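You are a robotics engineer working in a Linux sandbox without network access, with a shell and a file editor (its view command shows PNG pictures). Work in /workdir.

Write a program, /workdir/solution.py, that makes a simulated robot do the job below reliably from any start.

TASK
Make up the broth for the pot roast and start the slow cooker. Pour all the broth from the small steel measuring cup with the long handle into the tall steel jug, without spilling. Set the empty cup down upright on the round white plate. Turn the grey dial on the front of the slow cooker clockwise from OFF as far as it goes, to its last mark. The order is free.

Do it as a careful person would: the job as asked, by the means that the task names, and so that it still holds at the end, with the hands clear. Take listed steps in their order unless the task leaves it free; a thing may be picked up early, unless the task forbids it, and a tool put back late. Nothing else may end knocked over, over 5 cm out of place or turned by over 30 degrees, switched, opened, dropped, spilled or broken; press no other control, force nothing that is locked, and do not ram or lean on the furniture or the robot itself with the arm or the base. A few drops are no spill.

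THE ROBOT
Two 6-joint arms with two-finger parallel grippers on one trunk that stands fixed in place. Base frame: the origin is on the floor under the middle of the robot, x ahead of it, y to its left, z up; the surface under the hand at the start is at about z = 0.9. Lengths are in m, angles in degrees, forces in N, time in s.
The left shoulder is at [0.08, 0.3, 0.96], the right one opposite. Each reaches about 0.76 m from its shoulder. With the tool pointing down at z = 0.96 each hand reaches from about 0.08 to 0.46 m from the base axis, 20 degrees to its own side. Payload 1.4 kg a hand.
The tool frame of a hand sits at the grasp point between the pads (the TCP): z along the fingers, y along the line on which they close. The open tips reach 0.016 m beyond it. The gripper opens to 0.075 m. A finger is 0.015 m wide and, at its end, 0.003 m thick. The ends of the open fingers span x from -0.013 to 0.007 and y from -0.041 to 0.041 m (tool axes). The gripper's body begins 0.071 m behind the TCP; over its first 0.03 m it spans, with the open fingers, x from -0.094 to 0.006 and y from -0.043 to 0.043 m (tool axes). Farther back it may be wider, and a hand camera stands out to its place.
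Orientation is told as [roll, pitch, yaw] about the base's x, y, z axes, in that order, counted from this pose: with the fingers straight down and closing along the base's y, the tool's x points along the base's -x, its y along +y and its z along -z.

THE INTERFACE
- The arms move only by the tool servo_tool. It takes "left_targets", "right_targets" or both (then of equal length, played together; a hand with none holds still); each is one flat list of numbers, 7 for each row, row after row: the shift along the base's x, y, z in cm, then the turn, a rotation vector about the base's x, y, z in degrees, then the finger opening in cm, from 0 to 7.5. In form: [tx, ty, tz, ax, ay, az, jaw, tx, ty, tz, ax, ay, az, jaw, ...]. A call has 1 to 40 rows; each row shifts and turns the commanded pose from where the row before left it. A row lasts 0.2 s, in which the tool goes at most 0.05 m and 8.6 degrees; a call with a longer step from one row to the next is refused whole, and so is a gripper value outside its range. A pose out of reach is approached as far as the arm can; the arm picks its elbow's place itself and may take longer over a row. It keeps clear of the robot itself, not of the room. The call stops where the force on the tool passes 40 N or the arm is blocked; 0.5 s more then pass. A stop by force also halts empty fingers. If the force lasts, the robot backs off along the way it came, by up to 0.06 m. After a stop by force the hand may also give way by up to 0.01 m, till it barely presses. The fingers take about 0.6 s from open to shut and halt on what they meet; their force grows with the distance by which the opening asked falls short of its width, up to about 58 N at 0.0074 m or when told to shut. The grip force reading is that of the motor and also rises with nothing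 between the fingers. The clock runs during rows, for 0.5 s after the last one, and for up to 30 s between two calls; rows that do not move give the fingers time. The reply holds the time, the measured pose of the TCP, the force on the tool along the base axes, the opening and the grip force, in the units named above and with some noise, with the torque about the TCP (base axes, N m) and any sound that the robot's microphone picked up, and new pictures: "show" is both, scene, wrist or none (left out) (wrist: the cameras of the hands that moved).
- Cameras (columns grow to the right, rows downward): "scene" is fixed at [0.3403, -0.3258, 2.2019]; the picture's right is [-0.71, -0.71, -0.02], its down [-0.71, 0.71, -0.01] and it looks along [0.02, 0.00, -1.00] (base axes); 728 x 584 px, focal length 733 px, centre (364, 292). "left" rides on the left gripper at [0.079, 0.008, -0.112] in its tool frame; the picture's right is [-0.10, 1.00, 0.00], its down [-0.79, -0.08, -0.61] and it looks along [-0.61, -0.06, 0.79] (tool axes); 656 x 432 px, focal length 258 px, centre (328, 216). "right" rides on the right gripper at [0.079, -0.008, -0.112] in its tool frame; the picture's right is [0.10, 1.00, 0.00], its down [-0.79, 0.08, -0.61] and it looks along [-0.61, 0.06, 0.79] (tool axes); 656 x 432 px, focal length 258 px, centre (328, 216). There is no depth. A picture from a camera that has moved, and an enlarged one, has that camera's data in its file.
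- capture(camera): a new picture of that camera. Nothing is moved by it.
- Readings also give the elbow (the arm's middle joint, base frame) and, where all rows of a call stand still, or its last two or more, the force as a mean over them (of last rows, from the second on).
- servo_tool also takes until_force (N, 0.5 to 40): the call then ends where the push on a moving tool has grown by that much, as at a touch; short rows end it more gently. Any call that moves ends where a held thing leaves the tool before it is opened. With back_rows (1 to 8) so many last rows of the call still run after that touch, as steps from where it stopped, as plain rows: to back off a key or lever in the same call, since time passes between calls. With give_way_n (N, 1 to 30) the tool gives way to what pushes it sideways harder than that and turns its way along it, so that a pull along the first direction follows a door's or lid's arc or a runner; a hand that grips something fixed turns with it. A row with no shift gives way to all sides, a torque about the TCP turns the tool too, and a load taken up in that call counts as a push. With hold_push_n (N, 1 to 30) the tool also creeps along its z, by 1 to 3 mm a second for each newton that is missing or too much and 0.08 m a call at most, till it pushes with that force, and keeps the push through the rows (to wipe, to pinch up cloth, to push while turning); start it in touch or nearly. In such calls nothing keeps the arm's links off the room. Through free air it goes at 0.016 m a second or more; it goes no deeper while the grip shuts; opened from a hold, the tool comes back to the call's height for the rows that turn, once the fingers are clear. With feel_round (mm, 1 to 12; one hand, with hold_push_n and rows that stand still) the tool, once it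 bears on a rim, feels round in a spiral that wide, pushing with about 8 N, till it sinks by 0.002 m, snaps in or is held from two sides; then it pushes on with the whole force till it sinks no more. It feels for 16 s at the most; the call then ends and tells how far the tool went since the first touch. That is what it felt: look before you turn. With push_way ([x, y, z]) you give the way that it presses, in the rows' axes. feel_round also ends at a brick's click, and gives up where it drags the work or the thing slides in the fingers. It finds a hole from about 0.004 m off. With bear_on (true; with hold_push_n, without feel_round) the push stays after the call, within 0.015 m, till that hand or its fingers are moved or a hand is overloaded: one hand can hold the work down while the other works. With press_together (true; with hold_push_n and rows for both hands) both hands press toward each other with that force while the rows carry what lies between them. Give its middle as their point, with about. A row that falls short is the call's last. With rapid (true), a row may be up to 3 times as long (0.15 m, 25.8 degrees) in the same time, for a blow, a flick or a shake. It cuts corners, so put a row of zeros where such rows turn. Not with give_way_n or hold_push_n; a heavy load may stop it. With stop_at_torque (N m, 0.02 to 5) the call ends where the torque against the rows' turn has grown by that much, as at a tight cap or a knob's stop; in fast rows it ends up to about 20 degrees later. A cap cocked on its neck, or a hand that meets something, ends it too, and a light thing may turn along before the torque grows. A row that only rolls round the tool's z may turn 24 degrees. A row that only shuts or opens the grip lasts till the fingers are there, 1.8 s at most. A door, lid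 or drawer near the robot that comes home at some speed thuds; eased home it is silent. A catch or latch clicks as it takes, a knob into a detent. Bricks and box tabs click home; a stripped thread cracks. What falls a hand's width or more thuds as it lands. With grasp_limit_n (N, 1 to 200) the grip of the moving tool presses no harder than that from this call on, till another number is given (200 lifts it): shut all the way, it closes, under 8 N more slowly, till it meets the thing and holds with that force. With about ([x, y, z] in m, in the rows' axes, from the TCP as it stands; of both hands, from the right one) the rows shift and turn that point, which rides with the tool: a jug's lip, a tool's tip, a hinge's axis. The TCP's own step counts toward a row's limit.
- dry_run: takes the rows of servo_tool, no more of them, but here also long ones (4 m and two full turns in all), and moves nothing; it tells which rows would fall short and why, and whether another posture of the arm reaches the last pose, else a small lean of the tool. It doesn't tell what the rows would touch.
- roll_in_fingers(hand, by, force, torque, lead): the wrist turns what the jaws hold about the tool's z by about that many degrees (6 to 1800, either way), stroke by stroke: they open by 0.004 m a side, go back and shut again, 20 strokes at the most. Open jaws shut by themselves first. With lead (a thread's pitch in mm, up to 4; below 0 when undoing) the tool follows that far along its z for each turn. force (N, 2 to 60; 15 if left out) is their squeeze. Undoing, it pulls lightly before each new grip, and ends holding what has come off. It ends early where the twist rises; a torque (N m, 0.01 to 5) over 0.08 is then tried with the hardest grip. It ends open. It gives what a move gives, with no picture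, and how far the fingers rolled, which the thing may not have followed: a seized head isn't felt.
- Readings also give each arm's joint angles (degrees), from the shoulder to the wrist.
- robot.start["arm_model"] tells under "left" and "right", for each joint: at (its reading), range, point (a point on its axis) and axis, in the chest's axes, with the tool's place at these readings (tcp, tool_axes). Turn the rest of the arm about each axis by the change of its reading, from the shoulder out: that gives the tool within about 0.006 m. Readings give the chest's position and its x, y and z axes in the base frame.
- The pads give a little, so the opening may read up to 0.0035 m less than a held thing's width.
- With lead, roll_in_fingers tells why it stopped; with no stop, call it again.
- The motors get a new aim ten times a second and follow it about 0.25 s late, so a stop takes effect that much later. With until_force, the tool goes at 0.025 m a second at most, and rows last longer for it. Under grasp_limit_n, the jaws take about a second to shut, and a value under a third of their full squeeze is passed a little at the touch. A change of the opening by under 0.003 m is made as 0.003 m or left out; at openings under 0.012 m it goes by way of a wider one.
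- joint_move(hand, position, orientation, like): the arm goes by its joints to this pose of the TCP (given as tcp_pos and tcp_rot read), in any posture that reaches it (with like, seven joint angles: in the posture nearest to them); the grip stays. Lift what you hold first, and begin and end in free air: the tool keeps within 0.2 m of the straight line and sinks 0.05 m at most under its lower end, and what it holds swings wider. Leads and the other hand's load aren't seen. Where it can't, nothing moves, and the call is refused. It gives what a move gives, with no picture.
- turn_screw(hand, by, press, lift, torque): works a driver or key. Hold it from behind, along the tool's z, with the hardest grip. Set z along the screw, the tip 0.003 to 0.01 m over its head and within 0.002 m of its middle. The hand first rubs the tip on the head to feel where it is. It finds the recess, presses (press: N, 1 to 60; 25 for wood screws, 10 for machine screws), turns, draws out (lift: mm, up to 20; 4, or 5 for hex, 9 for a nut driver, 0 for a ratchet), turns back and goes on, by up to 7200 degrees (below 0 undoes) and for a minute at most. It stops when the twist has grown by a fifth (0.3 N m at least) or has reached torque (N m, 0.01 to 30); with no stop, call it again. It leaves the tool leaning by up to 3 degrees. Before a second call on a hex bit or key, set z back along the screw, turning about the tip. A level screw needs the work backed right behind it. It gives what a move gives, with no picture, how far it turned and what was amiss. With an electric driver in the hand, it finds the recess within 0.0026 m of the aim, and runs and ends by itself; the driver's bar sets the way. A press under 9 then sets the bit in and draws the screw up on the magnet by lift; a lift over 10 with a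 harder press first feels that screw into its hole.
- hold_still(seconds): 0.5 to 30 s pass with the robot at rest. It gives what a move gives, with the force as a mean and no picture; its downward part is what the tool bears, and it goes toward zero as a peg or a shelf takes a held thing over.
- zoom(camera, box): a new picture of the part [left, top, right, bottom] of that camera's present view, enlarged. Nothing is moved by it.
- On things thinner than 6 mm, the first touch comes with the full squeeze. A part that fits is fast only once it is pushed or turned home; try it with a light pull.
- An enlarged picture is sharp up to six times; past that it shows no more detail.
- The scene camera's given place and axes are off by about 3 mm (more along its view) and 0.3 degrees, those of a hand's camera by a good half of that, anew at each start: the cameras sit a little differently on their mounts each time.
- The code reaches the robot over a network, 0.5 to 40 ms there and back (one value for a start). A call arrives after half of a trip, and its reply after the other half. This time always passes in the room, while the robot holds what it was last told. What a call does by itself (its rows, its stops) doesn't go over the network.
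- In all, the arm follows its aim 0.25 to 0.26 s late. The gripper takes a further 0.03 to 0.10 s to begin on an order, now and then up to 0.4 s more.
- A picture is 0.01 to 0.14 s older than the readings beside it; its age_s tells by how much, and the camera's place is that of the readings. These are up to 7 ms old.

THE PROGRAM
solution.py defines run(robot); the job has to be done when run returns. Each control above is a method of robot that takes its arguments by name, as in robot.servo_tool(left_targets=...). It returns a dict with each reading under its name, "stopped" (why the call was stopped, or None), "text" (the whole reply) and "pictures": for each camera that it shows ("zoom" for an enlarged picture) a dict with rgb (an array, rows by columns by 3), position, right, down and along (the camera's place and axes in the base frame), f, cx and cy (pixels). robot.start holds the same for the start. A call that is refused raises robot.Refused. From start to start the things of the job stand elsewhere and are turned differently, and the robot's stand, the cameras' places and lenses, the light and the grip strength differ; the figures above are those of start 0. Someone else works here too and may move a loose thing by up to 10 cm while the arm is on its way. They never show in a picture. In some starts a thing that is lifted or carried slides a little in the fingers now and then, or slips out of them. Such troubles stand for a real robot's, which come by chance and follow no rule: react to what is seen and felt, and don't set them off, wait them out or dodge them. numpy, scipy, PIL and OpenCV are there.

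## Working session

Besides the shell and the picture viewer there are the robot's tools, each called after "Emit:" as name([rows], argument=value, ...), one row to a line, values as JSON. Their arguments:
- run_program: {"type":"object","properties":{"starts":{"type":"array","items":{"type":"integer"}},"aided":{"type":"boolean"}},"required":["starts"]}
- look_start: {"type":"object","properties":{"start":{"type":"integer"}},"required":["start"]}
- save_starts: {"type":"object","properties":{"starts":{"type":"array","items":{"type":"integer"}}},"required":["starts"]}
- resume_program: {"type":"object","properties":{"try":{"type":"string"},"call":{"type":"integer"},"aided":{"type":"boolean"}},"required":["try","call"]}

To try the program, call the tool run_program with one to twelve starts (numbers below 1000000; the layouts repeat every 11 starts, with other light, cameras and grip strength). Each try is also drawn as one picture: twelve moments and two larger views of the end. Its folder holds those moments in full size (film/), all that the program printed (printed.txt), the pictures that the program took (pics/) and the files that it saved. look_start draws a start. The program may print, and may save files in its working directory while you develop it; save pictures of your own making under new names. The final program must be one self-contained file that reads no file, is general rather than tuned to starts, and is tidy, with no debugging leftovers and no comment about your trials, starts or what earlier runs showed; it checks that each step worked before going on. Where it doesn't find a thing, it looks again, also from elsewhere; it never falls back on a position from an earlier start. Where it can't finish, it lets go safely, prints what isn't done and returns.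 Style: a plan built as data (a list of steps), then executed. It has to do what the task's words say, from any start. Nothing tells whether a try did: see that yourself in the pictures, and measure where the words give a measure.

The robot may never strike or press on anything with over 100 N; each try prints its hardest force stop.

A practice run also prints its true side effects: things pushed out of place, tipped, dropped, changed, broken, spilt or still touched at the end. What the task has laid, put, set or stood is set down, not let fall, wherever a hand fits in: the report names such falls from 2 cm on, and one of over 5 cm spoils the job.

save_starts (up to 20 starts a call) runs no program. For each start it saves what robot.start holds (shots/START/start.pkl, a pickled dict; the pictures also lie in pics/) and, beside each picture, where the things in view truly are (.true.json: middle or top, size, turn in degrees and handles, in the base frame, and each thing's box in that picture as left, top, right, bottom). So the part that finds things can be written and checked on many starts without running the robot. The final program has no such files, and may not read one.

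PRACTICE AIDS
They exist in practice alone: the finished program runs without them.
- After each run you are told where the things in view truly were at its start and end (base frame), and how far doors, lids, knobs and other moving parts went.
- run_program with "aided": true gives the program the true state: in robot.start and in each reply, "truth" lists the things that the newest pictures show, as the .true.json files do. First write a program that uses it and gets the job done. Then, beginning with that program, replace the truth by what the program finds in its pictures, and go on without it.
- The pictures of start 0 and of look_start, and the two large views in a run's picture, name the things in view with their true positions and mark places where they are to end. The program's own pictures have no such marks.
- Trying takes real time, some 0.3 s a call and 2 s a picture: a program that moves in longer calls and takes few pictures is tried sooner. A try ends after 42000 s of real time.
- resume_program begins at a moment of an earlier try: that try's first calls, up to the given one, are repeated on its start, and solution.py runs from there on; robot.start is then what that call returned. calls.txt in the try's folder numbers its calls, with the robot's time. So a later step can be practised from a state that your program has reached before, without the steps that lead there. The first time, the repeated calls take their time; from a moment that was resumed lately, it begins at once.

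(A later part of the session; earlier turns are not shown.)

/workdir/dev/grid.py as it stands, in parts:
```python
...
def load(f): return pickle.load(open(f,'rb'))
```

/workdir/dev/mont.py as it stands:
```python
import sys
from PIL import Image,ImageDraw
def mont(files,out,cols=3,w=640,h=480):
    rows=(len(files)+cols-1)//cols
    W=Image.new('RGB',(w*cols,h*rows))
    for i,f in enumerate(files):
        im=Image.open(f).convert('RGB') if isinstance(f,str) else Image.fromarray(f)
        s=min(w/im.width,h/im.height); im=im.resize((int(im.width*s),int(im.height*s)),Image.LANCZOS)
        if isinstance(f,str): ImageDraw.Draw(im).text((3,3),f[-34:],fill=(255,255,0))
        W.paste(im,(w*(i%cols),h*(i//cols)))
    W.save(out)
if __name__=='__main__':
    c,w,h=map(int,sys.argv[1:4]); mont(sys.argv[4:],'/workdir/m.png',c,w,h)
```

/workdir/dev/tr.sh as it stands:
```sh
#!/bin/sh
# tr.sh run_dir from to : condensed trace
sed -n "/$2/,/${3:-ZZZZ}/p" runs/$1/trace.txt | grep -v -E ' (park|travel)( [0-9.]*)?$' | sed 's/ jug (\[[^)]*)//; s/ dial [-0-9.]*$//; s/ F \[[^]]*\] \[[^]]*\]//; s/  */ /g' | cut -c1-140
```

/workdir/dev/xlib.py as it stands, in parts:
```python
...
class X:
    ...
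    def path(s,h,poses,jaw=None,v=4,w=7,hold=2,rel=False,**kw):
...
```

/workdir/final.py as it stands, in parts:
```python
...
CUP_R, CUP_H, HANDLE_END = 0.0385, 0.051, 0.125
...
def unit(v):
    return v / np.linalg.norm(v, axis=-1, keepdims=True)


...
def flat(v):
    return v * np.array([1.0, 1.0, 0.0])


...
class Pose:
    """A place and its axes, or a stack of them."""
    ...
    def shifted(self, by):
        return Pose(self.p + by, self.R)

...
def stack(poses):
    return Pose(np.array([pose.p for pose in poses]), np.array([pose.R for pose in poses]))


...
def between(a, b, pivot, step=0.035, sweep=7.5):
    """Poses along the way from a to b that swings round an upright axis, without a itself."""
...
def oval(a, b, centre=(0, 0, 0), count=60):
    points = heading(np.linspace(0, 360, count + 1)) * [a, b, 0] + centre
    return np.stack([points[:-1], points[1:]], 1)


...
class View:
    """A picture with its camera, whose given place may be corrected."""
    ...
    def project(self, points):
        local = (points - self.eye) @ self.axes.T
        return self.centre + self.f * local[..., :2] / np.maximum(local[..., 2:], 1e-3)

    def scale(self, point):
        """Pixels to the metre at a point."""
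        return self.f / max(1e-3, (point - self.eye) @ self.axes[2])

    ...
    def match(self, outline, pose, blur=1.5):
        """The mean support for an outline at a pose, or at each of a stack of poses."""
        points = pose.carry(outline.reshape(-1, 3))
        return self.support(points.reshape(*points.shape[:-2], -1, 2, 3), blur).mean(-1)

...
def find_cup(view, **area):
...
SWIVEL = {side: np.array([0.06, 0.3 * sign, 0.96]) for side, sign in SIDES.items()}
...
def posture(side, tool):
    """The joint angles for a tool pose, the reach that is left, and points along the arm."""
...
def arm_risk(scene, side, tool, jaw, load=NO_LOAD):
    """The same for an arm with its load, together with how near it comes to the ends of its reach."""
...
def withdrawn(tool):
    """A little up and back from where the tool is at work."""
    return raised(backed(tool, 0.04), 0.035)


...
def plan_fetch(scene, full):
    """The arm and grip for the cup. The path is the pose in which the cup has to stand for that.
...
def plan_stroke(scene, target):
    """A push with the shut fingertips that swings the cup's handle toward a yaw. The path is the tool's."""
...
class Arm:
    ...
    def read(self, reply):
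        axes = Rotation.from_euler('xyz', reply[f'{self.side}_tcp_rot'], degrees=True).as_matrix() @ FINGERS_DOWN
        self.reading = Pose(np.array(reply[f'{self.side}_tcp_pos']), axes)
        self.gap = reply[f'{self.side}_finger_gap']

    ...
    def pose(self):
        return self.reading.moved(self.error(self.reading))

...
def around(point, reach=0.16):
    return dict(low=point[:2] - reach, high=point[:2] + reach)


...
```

```bash
cd /workdir && dev/tr.sh 019_start5 'STEP pour' 'STEP make' | cut -c1-125 
```

```text
 9.1 STEP pour the broth into the jug
 9.1 locate jug
 9.1 pic p06_sz # 10 cup ([0.603, -0.009, 0.926], 5.0, 0)
 9.1 jug [ 0.639 -0.188 1.027] yaw 136 merit 0.66
 9.1 locate plate
 9.1 pic p07_sz # 11 cup ([0.603, -0.009, 0.926], 5.0, 0)
 9.1 plate [0.594 0.285 0.92 ] yaw 2 merit 0.62
 9.1 locate cup
 9.1 pic p08_sz # 12 cup ([0.603, -0.009, 0.926], 5.0, 0)
 9.1 cup [ 0.556 -0.004 0.951] yaw 4 merit 0.91
 9.1 safest take the cup where it has to go: right risk 0.35 cost 1.78 lean 90 at [ 0.102 0. -0.001]
 9.1 safest swing the cup's handle: left risk 0.26 cost 0.38
 9.1 swing_handle
 19.9 l # 13 27 [0.558 0.025 1.047] err [0. 0. 6.] [-0.4 -0.1 0.2] gap 0.036 0.0 
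 19.9 confirm cup
 19.9 pic p09_sz # 14 cup ([0.603, -0.009, 0.926], 5.0, 0)
 19.9 cup [ 0.555 -0.005 0.951] yaw 5 merit 0.47
 19.9 pic p10_l # 15 cup ([0.603, -0.009, 0.926], 5.0, 0)
 19.9 sight merit 0.57 shift [ 0.349 -14.073 13.039] turn [-6.6 0.3 -0. ]
 19.9 learn [ 0.2 0. 0.6 1.9 -0.5 5. ] [-1. 1. 0.]
 26.9 l # 16 28 [ 0.594 -0.042 1.012] err [-4. -1. 2.] [ 0.1 -0.8 -0.3] gap 0.0 41.9 
 28.6 l # 17 6 [ 0.611 -0.045 0.978] err [-3. -0. 4.] [-0. -0.4 0. ] gap 0.0 41.9 
 29.4 l # 18 1 [ 0.614 -0.045 0.973] err [ 0. 0. -1.] [ 0. -0.3 0.1] gap 0.0 41.5 
 30.9 l # 19 5 [ 0.63 -0.048 0.949] err [ 0. 0. -1.] [-0. -0.1 0.3] gap 0.0 41.4 
 32.2 l # 20 4 [ 0.641 -0.028 0.94 ] err [ 3. -5. -10.] [-0.1 0.2 0.1] gap 0.0 41.7 
 33.1 l # 21 2 [ 0.64 -0.023 0.948] err [ 2. 1. -2.] [-0.2 0.1 0.2] gap 0.0 41.5 
 34.5 l # 22 4 [0.639 0.003 0.95 ] err [ 0. -0. 0.] [-0.2 0.1 -0.1] gap 0.0 41.8 
 35.8 l # 23 4 [0.631 0.029 0.955] err [ 2. -0. 5.] [-0.3 -0.6 0.2] gap 0.0 41.8 
 36.5 l # 24 1 [0.632 0.03 0.954] err [2. 0. 4.] [-0.6 -0.5 -0.2] gap 0.0 41.7 
 37.9 l # 25 4 [0.616 0.053 0.954] err [2. 2. 4.] [-0.3 -0.6 0.2] gap 0.0 41.3 
 38.6 l # 26 1 [0.615 0.052 0.954] err [1. 1. 4.] [-0.3 -0.8 0.1] gap 0.0 41.6 
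 41.7 l # 27 13 [0.583 0.061 1.002] err [-0. 2. -7.] [ 0.5 0.8 -0.2] gap 0.0 41.5 
 47.8 l # 28 27 [0.172 0.492 1.123] err [2. 2. 3.] [ 0.6 -1. 0. ] gap 0.0 41.6 
 47.8 locate cup
 47.8 pic p11_sz # 29 cup ([0.593, 0.012, 0.926], 65.0, 0)
 47.8 cup [ 0.57 -0.018 0.951] yaw 64 merit 0.89
 47.8 safest take the cup where it has to go: right risk 0.53 cost 1.39 lean 90 at [ 0.102 0. -0.001]
 47.8 lift_cup
 55.6 r # 30 30 [0.539 0.025 1.048] err [-1. -3. 7.] [ 1.2 -0.5 0.4] gap 0.036 0.0 
 55.6 confirm cup
 55.6 pic p12_sz # 31 cup ([0.593, 0.012, 0.926], 65.0, 0)
 55.6 cup [ 0.57 -0.018 0.951] yaw 64 merit 0.88
 55.6 pic p13_r # 32 cup ([0.593, 0.012, 0.926], 65.0, 0)
 55.6 sight merit 0.74 shift [-1.785 -3.975 6.962] turn [ 2.8 -2.3 -0.5]
 55.6 learn [ 0.1 0.7 0. 1.4 -0.9 -0.9] [3. 4. 0.]
 58.1 r # 33 7 [0.564 0.083 0.973] err [3. 4. 3.] [-0.8 0.7 0.2] gap 0.036 0.1 
 59.1 r # 34 2 [0.563 0.084 0.962] err [3. 4. 2.] [-0.7 0.6 0.2] gap 0.036 0.1 
 59.8 r # 35 1 [0.56 0.079 0.953] err [-0. -0. -7.] [-0.4 0.2 0. ] gap 0.036 0.0 
 60.7 r # 36 2 [0.56 0.08 0.949] err [-0. 0. -1.] [ 0. -0.3 0. ] gap 0.036 0.1 
 60.7 confirm cup
 60.7 pic p14_sz # 37 cup ([0.593, 0.012, 0.926], 65.0, 0)
 60.7 cup [ 0.571 -0.018 0.951] yaw 64 merit 0.87
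 63.2 r # 38 8 [0.611 0.074 0.948] err [-4. 0. -2.] [ 0.3 -0.4 -0.4] gap 0.036 0.1 
 63.9 r # 39 1 [0.616 0.074 0.951] err [1. 0. 1.] [-0.1 0.1 -0.1] gap 0.036 0.1 
 65.2 r # 40 3 [0.617 0.075 0.95 ] err [ 2. 1. -0.] [0.6 0.2 0.3] gap 0.0022 54.2 
 66.1 r # 41 2 [0.615 0.074 0.943] err [ 0. 0. -19.] [-0.8 1.1 0.2] gap 0.0022 53.9 
 67.5 r # 42 4 [0.614 0.073 0.959] err [ -1. -0. -26.] [-1.2 2. 0.4] gap 0.0022 53.4 
 68.8 r # 43 4 [0.616 0.073 0.985] err [ 1. -1. -0.] [-0.1 -0.2 -0.4] gap 0.0022 54.0 
 68.8 safest pour: right risk 0.00 cost 0.00 lean 90 at [ 0.102 0. -0.001]
 73.8 r # 44 22 [ 0.647 -0.04 1.109] err [ 2. -1. 12.] [ 0.4 0.2 -0.9] gap 0.0022 54.4 
 74.5 r # 45 1 [ 0.647 -0.04 1.109] err [ 2. -1. 12.] [ 0.4 0.2 -0.9] gap 0.0022 54.8 
 75.4 r # 46 2 [ 0.645 -0.039 1.096] err [-0. -0. -1.] [0.4 0.2 0.1] gap 0.0022 54.0 
 75.4 pic p15_sz # 47 cup ([0.642, -0.107, 1.074], 82.0, 2)
 75.4 find_rim [ 0.631 -0.141 1.096] yaw 2 merit 0.71
 75.4 line_up [ 0.002 -0.001 0. ]
 76.3 r # 48 1 [ 0.644 -0.037 1.093] err [ 0. 0. -4.] [0.1 0.5 0.2] gap 0.0022 53.9 
 77.0 r # 49 1 [ 0.644 -0.038 1.093] err [ 1. -1. -4.] [0.2 0.4 0.2] gap 0.0022 54.5 
 77.7 r # 50 1 [ 0.643 -0.037 1.095] err [-0. -0. -2.] [0.1 0.1 0. ] gap 0.0022 54.2 
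 85.5 r # 51 36 [ 0.683 -0.241 1.181] err [-1. 0. 9.] [-1.6 1.7 -2.4] gap 0.0022 54.2 
 89.4 r # 52 17 [ 0.644 -0.036 1.112] err [ 0. 1. 15.] [ 0.2 -2. -0. ] gap 0.0022 54.2 
 89.4 pic p16_sz # 53 cup ([0.649, -0.107, 1.092], 86.0, 3)
 89.4 find_rim [ 0.641 -0.142 1.113] yaw 1 merit 0.53
 89.4 STEP set the empty cup on the plate
 89.4 locate plate
 89.4 pic p17_sz # 54 cup ([0.649, -0.107, 1.092], 86.0, 3)
 89.4 plate [0.594 0.285 0.92 ] yaw -2 merit 0.62
 96.9 r # 55 33 [0.483 0.299 1.001] err [-1. -1. 10.] [ 1.1 1.3 -0. ] gap 0.0022 53.9 
 97.7 r # 56 1 [0.483 0.299 1.001] err [-1. -1. 10.] [ 1.1 1.3 -0. ] gap 0.0022 54.1 
 98.6 r # 57 2 [0.485 0.3 0.993] err [ 0. -1. 2.] [ 0.7 -0.1 -0.1] gap 0.0022 54.1 
 98.6 pic p18_sz # 58 cup ([0.558, 0.297, 0.966], 173.0, 1)
 98.6 find_rim [0.595 0.297 0.994] yaw 3 merit 0.62
 98.6 line_up [0.011 0.019 0. ]
 98.6 put_down
 100.2 r # 59 5 [0.473 0.284 0.96 ] err [ -0. 3. -12.] [ 0.3 -0.3 0.4] gap 0.0022 54.2 
 101.1 r # 60 2 [0.473 0.282 0.969] err [-0. 1. -3.] [-0.5 0.5 0. ] gap 0.0022 53.9 
 101.9 r # 61 1 [0.473 0.281 0.971] err [-1. 0. -1.] [-0.4 0.4 0. ] gap 0.0022 54.0 
 103.4 r # 62 5 [0.472 0.283 0.962] err [-1. 2. 0.] [2.7 2.6 0.3] gap 0.0022 53.8 
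 104.1 r # 63 1 [0.472 0.283 0.962] err [-2. 2. 5.] [3.1 2.6 0.3] gap 0.0022 54.1 
 104.8 r # 64 1 [0.472 0.283 0.961] err [-1. 2. 9.] [3.5 2.2 0.3] gap 0.0022 54.0 
 105.5 r # 65 1 [0.472 0.283 0.961] err [-1. 2. 3.] [3.5 2.2 0.3] gap 0.0022 54.1 
 105.5 let_go
 106.8 r # 66 3 [0.472 0.283 0.96 ] err [-2. 2. 2.] [3.3 2.2 0.3] gap 0.036 0.1 
 109.6 r # 67 11 [0.481 0.225 0.961] err [ 0. 1. -13.] [-0.8 1.5 0.1] gap 0.036 0.1 
 110.5 r # 68 2 [0.48 0.223 0.995] err [ 0. -0. -15.] [-0.8 1.5 0.1] gap 0.036 0.0 
 119.3 r # 69 40 [ 0.17 -0.49 1.118] err [-0. 1. -2.] [ 1.7 0.6 -0.4] gap 0.036 0.0 
 119.3 locate plate
 119.3 pic p19_sz # 70 cup ([0.544, 0.278, 0.932], 173.0, 0)
 119.3 plate [0.594 0.285 0.92 ] yaw 2 merit 0.60
 119.3 pic p20_sz # 71 cup ([0.544, 0.278, 0.932], 173.0, 0)
 119.3 find_rim [0.583 0.279 0.957] yaw 3 merit 0.60
 119.3 STEP make room in front of the dial
```

View /workdir/runs/019_start5/film.png

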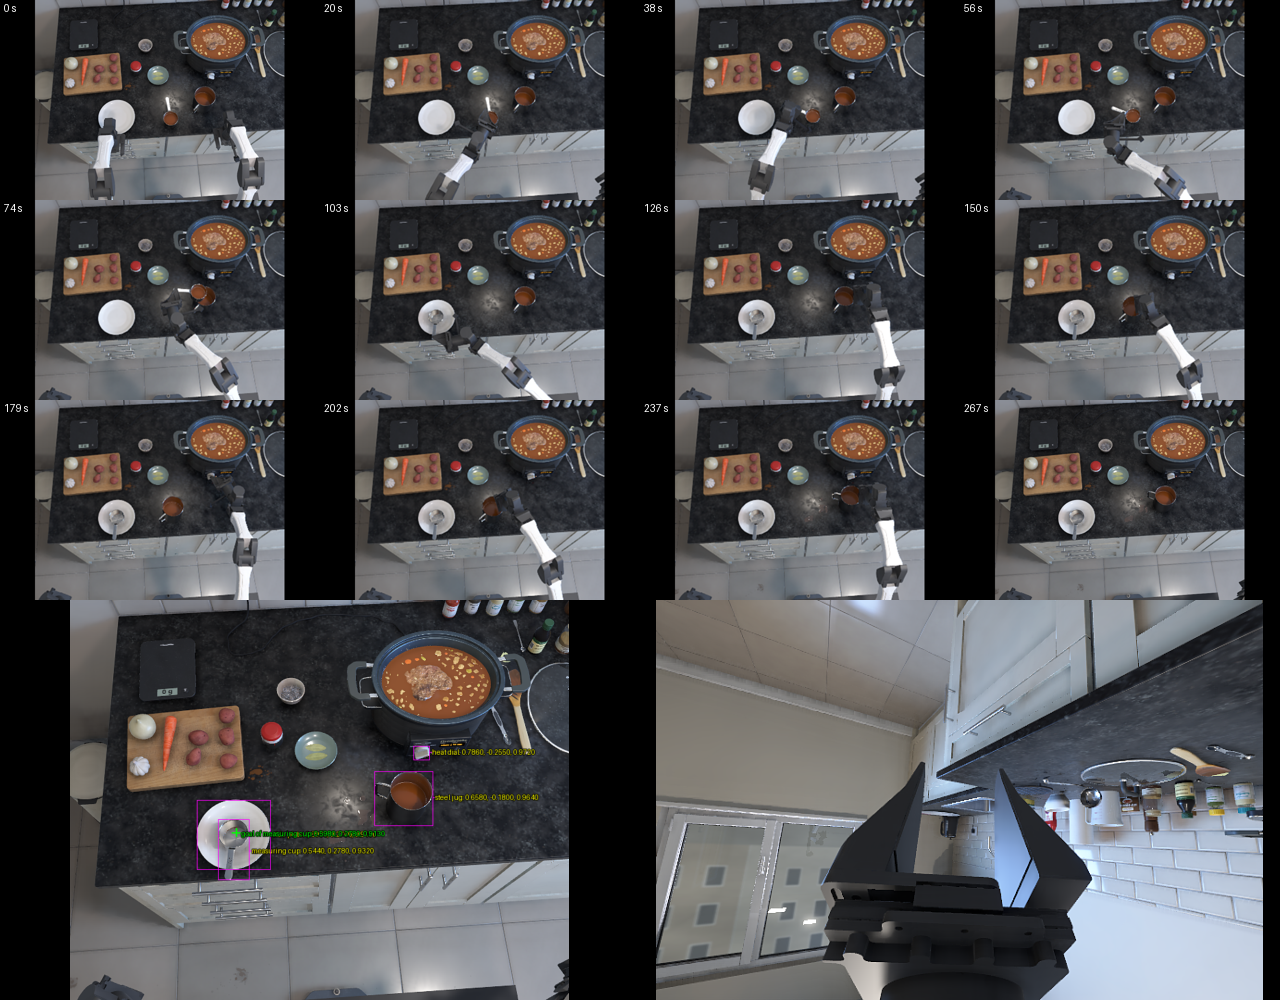

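```bash
cd /workdir && sed -n '/STEP make/,$p' runs/019_start5/trace.txt | grep -v -E ' (park|travel)( [0-9.]*)?$' | sed 's/ cup (\[[^)]*)//; s/ dial [-0-9.]*$//; s/ F \[[^]]*\] \[[^]]*\]//; s/  */ /g' | cut -c1-110 | sed '/STEP turn/,/STEP put/{/STEP/!d}' | head -95
```

```text
 119.3 STEP make room in front of the dial
 119.3 locate jug
 119.3 pic p21_sz # 72 jug ([0.631, -0.182, 0.964], -44.0, 0)
 119.3 jug [ 0.639 -0.188 1.027] yaw 136 merit 0.67
 119.3 safest reach the dial: right risk 0.49 cost 0.49 lean 70 at [-0.028 -0. 0.003]
 119.3 safest move the jug aside: right risk 0.28 cost 0.84 lean 54 at [-0.047 0.024 -0.012]
 119.3 move_jug
 119.3 safest move the jug: right risk 0.28 cost 0.32 lean 54 at [-0.047 0.024 -0.012]
 126.1 r # 73 20 [ 0.622 -0.244 1.086] err [-3. -0. 2.] [ 1.5 0.3 -0.6] gap 0.045 0.0 
 126.1 confirm jug
 126.1 pic p22_sz # 74 jug ([0.631, -0.182, 0.964], -44.0, 0)
 126.1 jug [ 0.639 -0.187 1.027] yaw 138 merit 0.56
 126.1 pic p23_r # 75 jug ([0.631, -0.182, 0.964], -44.0, 0)
 126.1 sight merit 0.70 shift [ 1.022 -1.237 2.656] turn [1.9 0. 0.9]
 126.1 learn [ 0.5 0.6 0.1 1.7 0.6 -1.5] [2. 6. 0.]
 127.3 r # 76 1 [ 0.625 -0.241 1.074] err [-0. 3. 0.] [ 0.2 0.4 -0.1] gap 0.045 0.1 
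 128.0 r # 77 1 [ 0.625 -0.244 1.074] err [ 0. -0. 1.] [-0.2 0.3 0.2] gap 0.045 0.0 
 130.5 r # 78 10 [ 0.657 -0.241 1.02 ] err [ 0. -3. 5.] [-0.3 -0. 0.2] gap 0.045 0.1 
 131.2 r # 79 1 [ 0.657 -0.239 1.015] err [ 1. -0. -0.] [-0.3 -0. 0.3] gap 0.045 0.0 
 132.6 r # 80 3 [ 0.657 -0.236 1.015] err [ 0. 2. -0.] [0.4 0.2 0.7] gap 0.0071 54.0 
 133.8 r # 81 3 [ 0.655 -0.237 1.018] err [ -3. 2. -15.] [0.8 1.5 0.1] gap 0.0068 54.3 
 134.9 r # 82 3 [ 0.653 -0.238 1.019] err [ -4. 1. -14.] [ 0.3 2.2 -0.1] gap 0.0065 53.6 
 136.0 r # 83 3 [ 0.653 -0.238 1.02 ] err [ -4. 1. -12.] [-0.2 2.4 -0.1] gap 0.0065 54.3 
 136.9 r # 84 2 [ 0.654 -0.238 1.022] err [ -3. 1. -10.] [-0.8 2.4 0.4] gap 0.0065 53.6 
 137.9 r # 85 2 [ 0.656 -0.241 1.024] err [-1. -2. -9.] [-1. 1.7 0.2] gap 0.0065 53.9 
 142.0 r # 86 18 [ 0.612 -0.08 1.041] err [ 8. -22. 8.] [-4.9 -3. -1.3] gap 0.0053 54.0 
 142.0 put_down
 142.7 r # 87 1 [ 0.612 -0.08 1.041] err [ 8. -22. 10.] [-4.9 -3. -1.3] gap 0.0053 53.5 
 144.0 r # 88 4 [ 0.604 -0.061 1.035] err [ 1. -2. 4.] [-0.5 -0.8 -1.4] gap 0.0053 53.7 
 144.8 r # 89 1 [ 0.605 -0.058 1.034] err [1. 0. 3.] [ 0.3 -0.4 -0.5] gap 0.0053 54.2 
 146.8 r # 90 7 [ 0.604 -0.062 1.03 ] err [ 1. -3. 9.] [ 1. -0.3 -1.3] gap 0.0053 53.9 
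 147.5 r # 91 1 [ 0.604 -0.063 1.029] err [ 1. -4. 14.] [ 1.2 -0.5 -1.4] gap 0.0053 53.4 
 148.2 r # 92 1 [ 0.604 -0.062 1.029] err [ 1. -4. 8.] [ 1.1 -0.4 -1.5] gap 0.0053 53.3 
 148.2 let_go
 149.5 r # 93 3 [ 0.604 -0.062 1.027] err [ 1. -3. 6.] [ 1.3 0.3 -1.8] gap 0.0453 0.0 
 152.2 r # 94 11 [ 0.557 -0.063 1.067] err [ 1. 6. -8.] [0.2 0.8 0.9] gap 0.0453 0.0 
 153.3 r # 95 2 [ 0.555 -0.066 1.111] err [-2. 3. 1.] [0.6 0.1 0.9] gap 0.0453 0.0 
 158.8 r # 96 24 [ 0.17 -0.491 1.121] err [-0. -1. 1.] [ 1.4 -0.1 -1.6] gap 0.0453 0.1 
 158.8 locate jug
 158.8 pic p24_sz # 97 jug ([0.587, -0.008, 0.964], -51.0, 0)
 158.8 jug [ 0.593 -0.017 1.027] yaw 126 merit 0.65
 158.8 STEP turn the dial to its last mark
 191.4 STEP put the jug back
 191.4 locate jug
 191.4 pic p29_sz # 113 jug ([0.587, -0.008, 0.964], -51.0, 0)
 191.4 jug [ 0.593 -0.017 1.027] yaw 126 merit 0.65
 191.4 move_jug
 191.4 safest move the jug: right risk 0.30 cost 0.32 lean 54 at [-0.053 0.007 -0.012]
 197.2 r # 114 24 [ 0.586 -0.073 1.085] err [-2. 2. 1.] [ 0.7 -1.5 -0.9] gap 0.0446 0.0 
 197.2 confirm jug
 197.2 pic p30_sz # 115 jug ([0.587, -0.008, 0.964], -51.0, 0)
 197.2 jug [ 0.593 -0.017 1.027] yaw 126 merit 0.52
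 197.2 pic p31_r # 116 jug ([0.587, -0.008, 0.964], -51.0, 0)
 197.2 sight merit 0.67 shift [-1.398 -0.251 -0.138] turn [-0.2 -0.6 4.7]
 197.2 learn [1.2 0.2 0.6 1.9 5.7 1.8] [-4. 13. 0.]
 198.6 r # 117 2 [ 0.587 -0.074 1.074] err [-1. 0. 1.] [-0.1 -0.1 -0.4] gap 0.0446 0.1 
 201.1 r # 118 10 [ 0.616 -0.065 1.023] err [-2. -1. 8.] [-0.1 -0.1 -0.5] gap 0.0446 0.0 
 202.0 r # 119 2 [ 0.619 -0.064 1.015] err [0. 0. 0.] [-0.3 -0.3 0.2] gap 0.0446 0.1 
 203.6 r # 120 3 [ 0.617 -0.06 1.012] err [-1. 4. -3.] [0.8 0.4 0.7] gap 0.0077 54.2 
 204.9 r # 121 4 [ 0.615 -0.06 1.014] err [ -4. 4. -19.] [0.2 2.5 0.3] gap 0.0071 54.0 
 206.0 r # 122 3 [ 0.615 -0.062 1.017] err [ -4. 1. -16.] [-0.8 2.5 0.5] gap 0.0071 53.6 
 207.1 r # 123 3 [ 0.615 -0.064 1.019] err [ -4. 0. -14.] [-1.5 2.4 0.6] gap 0.0071 54.1 
 208.2 r # 124 3 [ 0.616 -0.066 1.02 ] err [ -3. -2. -13.] [-1.5 1.9 0.1] gap 0.0071 54.4 
 209.2 r # 125 2 [ 0.619 -0.069 1.022] err [ 0. -6. -11.] [-1.7 1.2 -0.8] gap 0.0071 53.7 
 213.1 r # 126 17 [ 0.666 -0.249 1.022] err [ 1. -14. -11.] [-0.5 1.3 -3.5] gap 0.0065 54.1 
 213.1 put_down
 213.9 r # 127 1 [ 0.666 -0.248 1.022] err [ 1. -13. -9.] [-0.5 1.3 -3.5] gap 0.0065 54.3 
 215.0 r # 128 3 [ 0.668 -0.239 1.026] err [ 3. -4. -5.] [ 0.6 0.8 -0.7] gap 0.0062 54.0 
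 215.9 r # 129 2 [ 0.668 -0.236 1.025] err [ 4. -2. -6.] [0.1 0.6 0.1] gap 0.0062 53.7 
 218.8 r # 130 12 [ 0.662 -0.238 1.021] err [-2. -4. -0.] [-0.2 -1.2 -1. ] gap 0.0062 53.5 
 219.6 r # 131 1 [ 0.662 -0.238 1.021] err [-3. -3. 4.] [-0.2 -1.3 -1. ] gap 0.0062 54.2 
 220.3 r # 132 1 [ 0.662 -0.239 1.02 ] err [-3. -4. 9.] [-0. -1.6 -1.1] gap 0.0062 54.7 
 221.0 r # 133 1 [ 0.662 -0.239 1.02 ] err [-3. -4. 3.] [ 0. -1.5 -1. ] gap 0.0062 54.1 
 221.0 let_go
 222.3 r # 134 3 [ 0.664 -0.241 1.022] err [-1. -6. 5.] [-0.2 -2. -1.6] gap 0.0453 0.1 
 225.1 r # 135 11 [ 0.62 -0.248 1.057] err [ 3. 8. -10.] [0.6 0.8 0.3] gap 0.0453 0.0 
 226.0 r # 136 2 [ 0.616 -0.249 1.102] err [-1. 7. 0.] [ 0.6 -0.1 0.3] gap 0.0453 0.1 
 230.7 r # 137 20 [ 0.17 -0.491 1.118] err [-0. -0. -2.] [-0.6 -1.6 -0.4] gap 0.0453 0.0 
 230.7 locate jug
 230.7 pic p32_sz # 138 jug ([0.654, -0.208, 0.964], -107.0, 0)
 230.7 jug [ 0.641 -0.22 1.027] yaw 72 merit 0.63
 230.7 TROUBLE move_jug the jug is not where it was to go
 230.7 recover
 230.7 locate jug
 230.7 pic p33_sz # 139 jug ([0.654, -0.208, 0.964], -107.0, 0)
 230.7 jug [ 0.641 -0.22 1.027] yaw 72 merit 0.64
 230.7 move_jug
 230.7 safest move the jug: right risk 0.28 cost 0.30 lean 54 at [-0.043 -0.031 -0.012]
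 235.6 r # 140 19 [ 0.623 -0.275 1.084] err [-3. 1. 1.] [ 0.7 -1.7 -1.3] gap 0.0453 0.0 
 235.6 confirm jug
 235.6 pic p34_sz # 141 jug ([0.654, -0.208, 0.964], -107.0, 0)
 235.6 jug [ 0.641 -0.219 1.027] yaw 72 merit 0.53
 235.6 pic p35_r # 142 jug ([0.654, -0.208, 0.964], -107.0, 0)
 235.6 sight merit 0.56 shift [ 4.528 -7.854 13.635] turn [ 2.3 -2.3 -5. ]
 235.6 learn [ 0.5 0.6 0.4 0.9 -2. -3.8] [3. 0. 0.]
```

```bash
cd /workdir && ls runs/019_start5/*.jpg | tr '\n' ' ' | sed 's#runs/019_start5/##g'; python3 dev/mont.py 4 400 320 runs/019_start5/p08_sz.jpg runs/019_start5/p11_sz.jpg runs/019_start5/p15_sz.jpg runs/019_start5/p16_sz.jpg runs/019_start5/p21_sz.jpg runs/019_start5/p22_sz.jpg runs/019_start5/p24_sz.jpg runs/019_start5/p29_sz.jpg
```

```text
p01_s.jpg p02_sz.jpg p03_sz.jpg p04_sz.jpg p05_sz.jpg p06_sz.jpg p07_sz.jpg p08_sz.jpg p09_sz.jpg p10_l.jpg p11_sz.jpg p12_sz.jpg p13_r.jpg p14_sz.jpg p15_sz.jpg p16_sz.jpg p17_sz.jpg p18_sz.jpg p19_sz.jpg p20_sz.jpg p21_sz.jpg p22_sz.jpg p23_r.jpg p24_sz.jpg p25_r.jpg p26_rz.jpg p27_r.jpg p28_rz.jpg p29_sz.jpg p30_sz.jpg p31_r.jpg p32_sz.jpg p33_sz.jpg p34_sz.jpg p35_r.jpg p36_sz.jpg 
```

View /workdir/m.png

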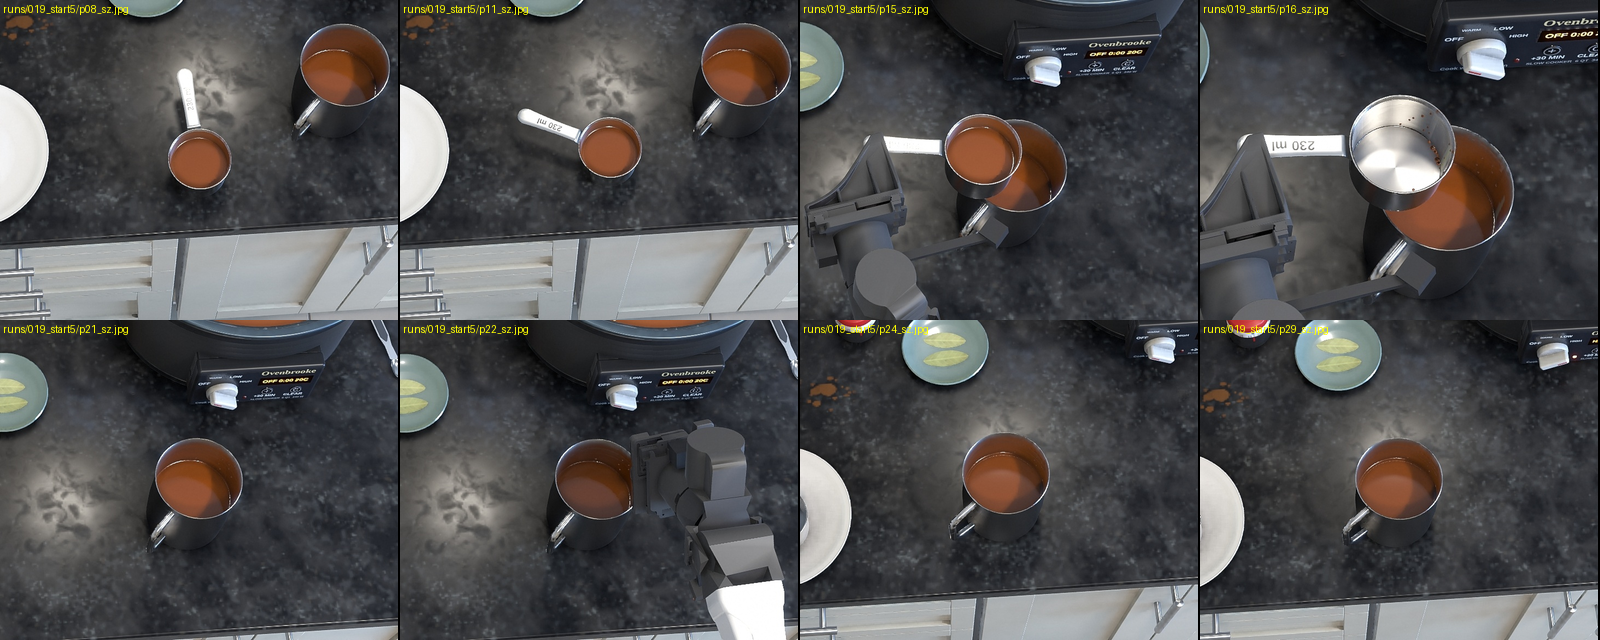

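```bash
cd /workdir && python3 dev/sv.py jug runs/019_start4/p28_r.pkl runs/019_start5/p31_r.pkl runs/019_start5/p35_r.pkl && cp m.png m0.png && python3 dev/mont.py 3 500 400 runs/019_start5/p32_sz.jpg runs/019_start5/p36_sz.jpg runs/019_start4/p28_r.jpg && python3 - <<'EOF'
from PIL import Image
a=Image.open('/workdir/m0.png').resize((900,600));b=Image.open('/workdir/m.png')
W=Image.new('RGB',(1500,1000));W.paste(a,(0,0));W.paste(b,(0,600));W.save('/workdir/m.png')
EOF
```

```text
runs/019_start4/p28_r.pkl 0.7 [  1.4 -29.8  39. ] [-0.1  2.  -1.6]
runs/019_start5/p31_r.pkl 0.67 [-1.4 -0.3 -0.1] [-0.2 -0.6  4.7]
runs/019_start5/p35_r.pkl 0.56 [ 4.5 -7.9 13.6] [ 2.3 -2.3 -5. ]
```

View /workdir/m.png

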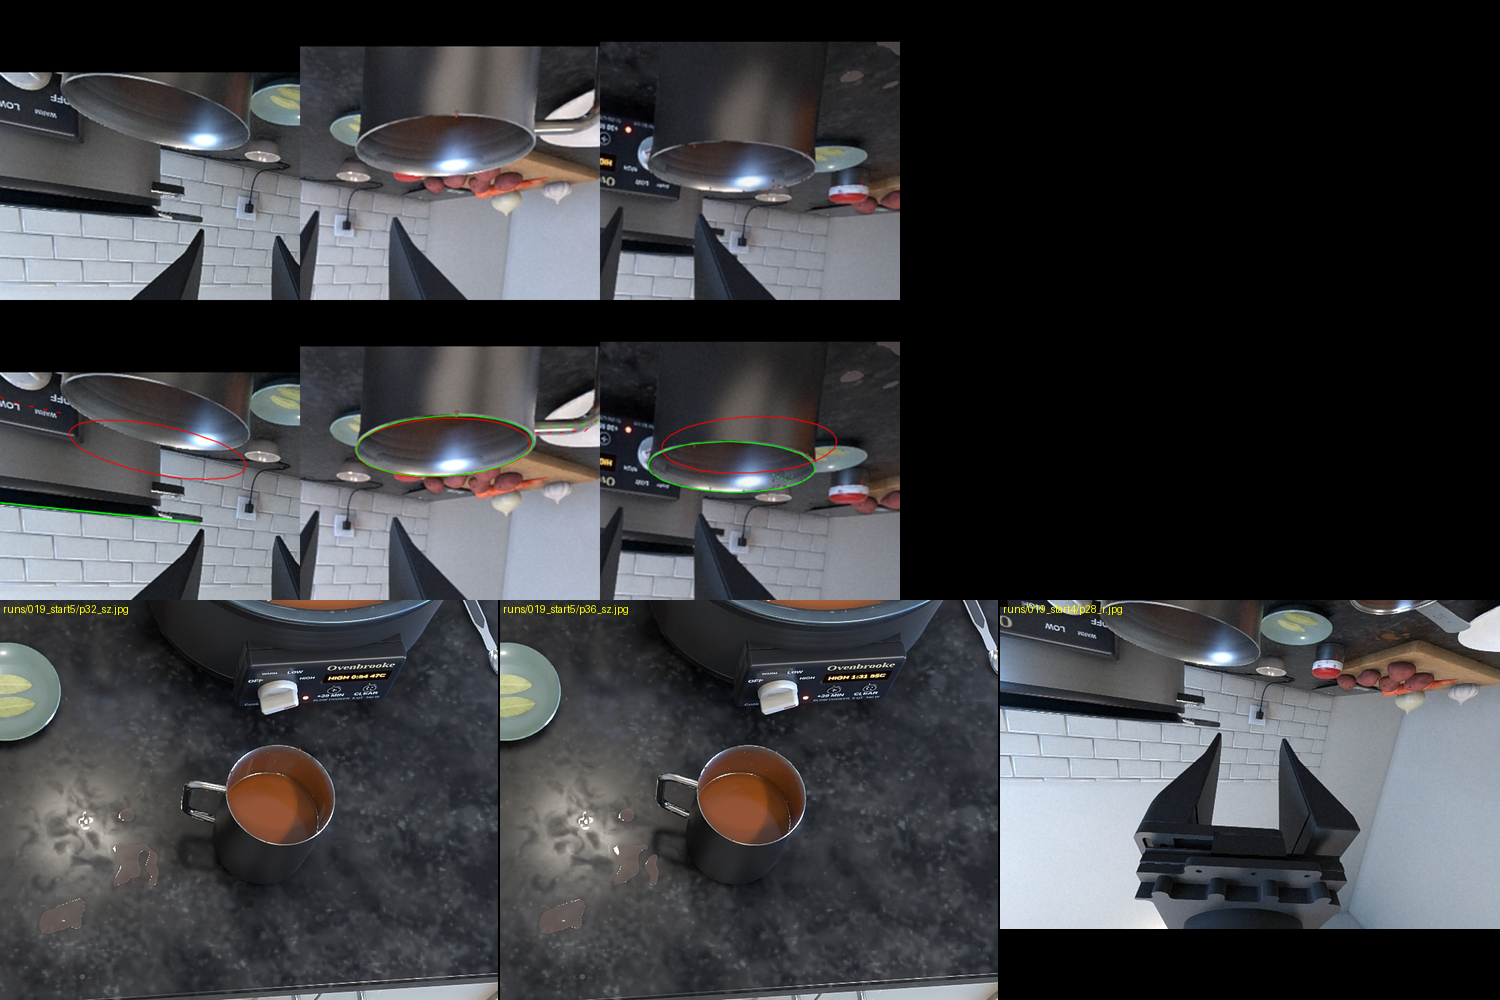

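```bash
cd /workdir && cat > /tmp/t.py <<'EOF'
import sys,pickle,glob
for f in sorted(glob.glob('/workdir/src/*.py')): exec(open(f).read())
np.set_printoptions(suppress=True,precision=2,linewidth=160)
d=pickle.load(open('runs/019_start4/p10_l.pkl','rb'));S={k:Pose(*v) for k,v in d['scene'].items()}
plan=plan_fetch(S,True);st=plan_stroke(S,plan.path.yaw);a=Pose(*d['tcp']['left']);b=withdrawn(st.path[0])
for t in(a,b): print(t.p,posture('left',t)[:2],arm_risk(S,'left',t,0.))
for h,f in((1.1,0),(1.1,.1)):
  def corner(pose): return pose.shifted(max(0,h-pose.p[2])*Z-f*unit(flat(pose.p-SWIVEL['left'])))
  c=[a,corner(a),corner(b),b];w=stack([p for x,y in zip(c,c[1:]) for p in between(x,y,SWIVEL['left'])])
  q,s,_=posture('left',w);print(np.column_stack([q,s*1000,arm_risk(S,'left',w,0.)])[::3].round(1))
EOF
python3 /tmp/t.py; grep -E 'STEP|jug \(' runs/019_start0/trace.txt | sed 's/ cup (\[[^)]*)//; s/  */ /g' | tail -14 | cut -c1-90;  grep -E 'line_up|learn|sight' runs/019_start0/trace.txt runs/019_start3/trace.txt | sed 's/  */ /g' | cut -c10-110
```

```text
[0.6  0.1  1.05] (array([-24.66,  23.  , 111.75, -38.85,   0.53,  89.64]), np.float64(0.17725856269842027)) 0.001383631826358029
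[0.68 0.1  1.01] (array([-16.13,  44.35,  57.95,  26.35,   9.61, -97.6 ]), np.float64(0.03781262380195416)) 0.024360177240736174
[[ -24.7   20.3  108.9  -33.4    0.5   89.6  167.8    0. ]
 [ -22.7   18.9  104.5  -25.    -4.9  103.7  153.5    0. ]
 [ -19.8   20.1  100.9  -17.2  -11.5  125.7  142.    11.3]
 [ -17.2   22.1   94.4   -5.9  -15.5  148.6  122.5  518. ]
 [ -15.2   25.1   85.2    7.3  -16.   171.8   96.8  518. ]
 [ -14.1   29.5   73.4   20.7  -13.3 -165.6   68.2  518. ]
 [ -13.9   35.2   59.5   33.    -7.9 -144.2   40.4  518. ]
 [ -14.4   42.7   42.6   44.3   -0.8 -123.9   16.2    7.4]
 [ -15.6   56.5   13.8   58.9    7.  -104.2   -2.5    2. ]
 [ -16.1   45.3   49.1   34.2    9.6  -97.6   24.3    0.1]]
[[ -25.    16.8  117.1  -38.     0.8   89.6  195.8    0. ]
 [ -26.1   -2.7  129.5  -31.     2.    89.5  241.4    0. ]
 [ -22.3   -1.6  128.   -26.4   -6.7  110.8  235.7    0.3]
 [ -18.7   -0.3  124.1  -17.8  -13.3  133.3  220.9   75.4]
 [ -15.6    1.7  117.7   -6.4  -16.8  156.7  197.8  518. ]
 [ -13.6    4.6  109.4    5.9  -16.5 -179.9  169.3  518. ]
 [ -12.7    8.2  100.1   17.1  -12.8 -157.6  139.5  518. ]
 [ -12.9   12.1   90.7   25.8   -6.6 -136.6  111.9  174.3]
 [ -14.    16.    82.2   31.5    1.2 -116.8   89.1    1.2]
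 [ -15.8   19.4   75.4   33.8    9.4  -97.4   72.8    0. ]
 [ -16.1   37.2   64.7   26.7    9.6  -97.6   50.1    0. ]]
 88.9 pic p19_sz # 58 jug ([0.316, -0.654, 0.964], 159.0, 0) dial -60.0
 88.9 pic p20_r # 59 jug ([0.316, -0.654, 0.964], 159.0, 0) dial -60.0
 122.6 pic p21_sz # 83 jug ([0.419, -0.433, 0.964], 167.0, 0) dial -60.0
 122.6 STEP turn the dial to its last mark
 126.8 pic p22_r # 85 jug ([0.419, -0.433, 0.964], 167.0, 0) dial -60.0
 126.8 pic p23_rz # 86 jug ([0.419, -0.433, 0.964], 167.0, 0) dial -60.0
 148.3 pic p24_r # 98 jug ([0.419, -0.433, 0.964], 167.0, 0) dial 60.0
 148.3 pic p25_rz # 99 jug ([0.419, -0.433, 0.964], 167.0, 0) dial 60.0
 152.2 STEP put the jug back
 152.2 pic p26_sz # 101 jug ([0.419, -0.433, 0.964], 167.0, 0) dial 60.0
 156.1 pic p27_sz # 103 jug ([0.419, -0.433, 0.964], 167.0, 0) dial 60.0
 156.1 pic p28_r # 104 jug ([0.419, -0.433, 0.964], 167.0, 0) dial 60.0
 187.2 pic p29_sz # 126 jug ([0.335, -0.636, 0.964], 178.0, 0) dial 60.0
 187.2 STEP take the hands clear
start0/trace.txt: 17.6 sight merit 0.58 shift [15.376 -6.533 5.518] turn [ 0.9 -1.1 0.4]
start0/trace.txt: 17.6 learn [-0.2 -1.1 1. 0.7 -0. -1.1] [-10. 6. 0.]
start0/trace.txt: 42.0 line_up [0.008 0.008 0. ]
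start0/trace.txt: 68.9 line_up [-0.003 -0.002 0. ]
start0/trace.txt: 88.9 sight merit 0.66 shift [-13.321 10.041 13.491] turn [-1.3 -0. 0.2]
start0/trace.txt: 88.9 learn [-0.1 0.6 1.7 -1.3 -0.4 -0.4] [-6. 1. 0.]
start0/trace.txt: 126.8 sight merit 0.62 shift [-4.099 4.389 -1.857] turn [ 1.2 -0.7 -1.9]
start0/trace.txt: 126.8 learn [-0.3 0.9 1.5 -1.9 -1.7 -1.9] [-6. -3. -0.]
start0/trace.txt: 148.3 sight merit 0.46 shift [-5.581 -1.905 -1.78 ] turn [ 0.6 1.2 -0.1]
start0/trace.txt: 148.3 learn [ 0.1 1.1 1.5 -2.9 -1.9 -1.3] [-4. -2. -0.]
start0/trace.txt: 156.1 sight merit 0.54 shift [17.28 6.051 -5.586] turn [3.6 2.9 5.4]
start0/trace.txt: 156.1 learn [-0. 0.2 2.1 -2.5 2. 1.9] [-11. 2. -0.]
start3/trace.txt: 20.3 sight merit 0.52 shift [ 1.533 13.492 10.669] turn [ 4.6 -4. -0.2]
start3/trace.txt: 20.3 learn [-0.4 -0.9 -0.3 3.5 -0.2 -2.8] [ 1. -1. 0.]
start3/trace.txt: 45.8 line_up [ 0. -0.001 0. ]
start3/trace.txt: 71.5 line_up [-0.005 -0.001 0. ]
start3/trace.txt: 95.6 sight merit 0.58 shift [-19.484 1.722 7.256] turn [0.6 1.3 4.2]
start3/trace.txt: 95.6 learn [-0.3 0.3 0.1 1. 2.9 -1.5] [5. 2. 0.]
start3/trace.txt: 137.1 sight merit 0.55 shift [-8.131 2.584 -2.057] turn [ 1.2 0.6 -6. ]
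start3/trace.txt: 137.1 learn [-1.4 0.4 0.2 0. -1.7 -3.6] [ 6. -5. 0.]
start3/trace.txt: 157.2 sight merit 0.43 shift [-5.173 -0.901 3.461] turn [-0.8 -0.9 0.1]
start3/trace.txt: 157.2 learn [-1.3 0.7 -0.2 0.5 -1.5 -2.9] [10. -4. 0.]
start3/trace.txt: 170.1 sight merit 0.62 shift [ 4.257 -4.829 0.914] turn [ 1.3 0.1 -0.6]
start3/trace.txt: 170.1 learn [-0.8 0.6 -0.2 0.7 -1.4 -3.8] [ 9. -3. 0.]
```

```bash
cd /workdir && cat > /tmp/t.py <<'EOF'
import sys,pickle,glob
for f in sorted(glob.glob('/workdir/src/*.py')): exec(open(f).read())
np.set_printoptions(suppress=True,precision=2,linewidth=200)
seen=set();ims=[]
for f in sorted(glob.glob('runs/01[3-9]_*/p0[3-5]_sz.pkl')):
    st=f.split('start')[1].split('/')[0]
    if st in seen: continue
    d=pickle.load(open(f,'rb'));v=View(d['pic'])
    if 'cup' not in d['scene']: continue
    r=find_cup(v,**around(d['scene']['cup'][0]))
    if not r or r[1]<.6 or np.linalg.norm(v.project(r[0].p)-v.size/2)>100: continue
    seen.add(st);cup=r[0];ds=np.arange(0,.03,.001);away=unit(flat(cup.p-v.eye))
    arc=oval(CUP_R-.001,CUP_R-.001);arc=arc[(arc[:,0]@away)>.02]
    m=v.match(arc,Pose(cup.p-ds[:,None]*Z),1.0)
    ang=np.degrees(np.arctan2(np.linalg.norm(flat(cup.p-v.eye)),v.eye[2]-cup.p[2]))
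    print(st,round(ang),(m*10).round().astype(int))
    c=v.project(cup.p).astype(int);h=int(.05*v.scale(cup.p));ims.append(cv2.resize(v.rgb[c[1]-h:c[1]+h,c[0]-h:c[0]+h],(300,300),interpolation=cv2.INTER_CUBIC))
while len(ims)%5: ims.append(ims[0]*0)
cv2.imwrite('m.png',np.vstack([np.hstack(ims[i:i+5]) for i in range(0,len(ims),5)])[...,::-1])
print(d['truth'][0])
EOF
python3 /tmp/t.py
```

```text
6 14 [5 4 4 3 2 2 1 1 1 1 1 1 1 1 1 1 1 2 2 3 4 4 4 4 4 4 4 4 5 5]
9 20 [5 4 3 2 1 1 0 0 0 1 1 1 1 1 1 1 1 2 3 4 4 5 5 5 5 5 5 5 5 5]
1 12 [5 4 3 3 2 2 1 1 1 1 1 1 1 1 1 1 1 2 2 2 3 3 4 4 4 4 4 4 4 4]
2 7 [7 6 6 5 5 4 3 3 3 2 2 2 2 2 2 2 2 2 2 2 2 3 3 3 3 3 3 3 4 4]
13 4 [5 4 4 4 4 3 3 3 3 3 3 3 3 3 3 3 3 3 3 3 3 3 2 2 2 2 2 2 2 2]
0 6 [5 5 4 4 4 4 3 3 3 3 3 2 2 2 2 2 2 2 2 2 2 2 2 2 2 2 2 2 3 3]
3 16 [6 5 4 3 2 2 2 2 2 2 2 2 2 2 2 2 2 2 3 3 3 3 4 4 4 4 4 4 4 4]
4 3 [5 5 4 4 4 4 3 3 3 3 3 3 3 2 2 2 2 2 2 2 2 2 2 2 2 2 2 2 2 2]
5 18 [7 6 5 4 3 2 2 2 1 1 1 2 2 2 2 2 2 2 2 2 2 3 3 3 4 4 4 5 5 5]
{'name': 'measuring cup', 'centre': [0.603, -0.009, 0.926], 'size': [0.165, 0.078, 0.052], 'yaw': 5.0, 'tilt': 0, 'foot_top_z': [0.9, 0.952], 'handles': [[0.652, -0.005, 0.95]]}
```

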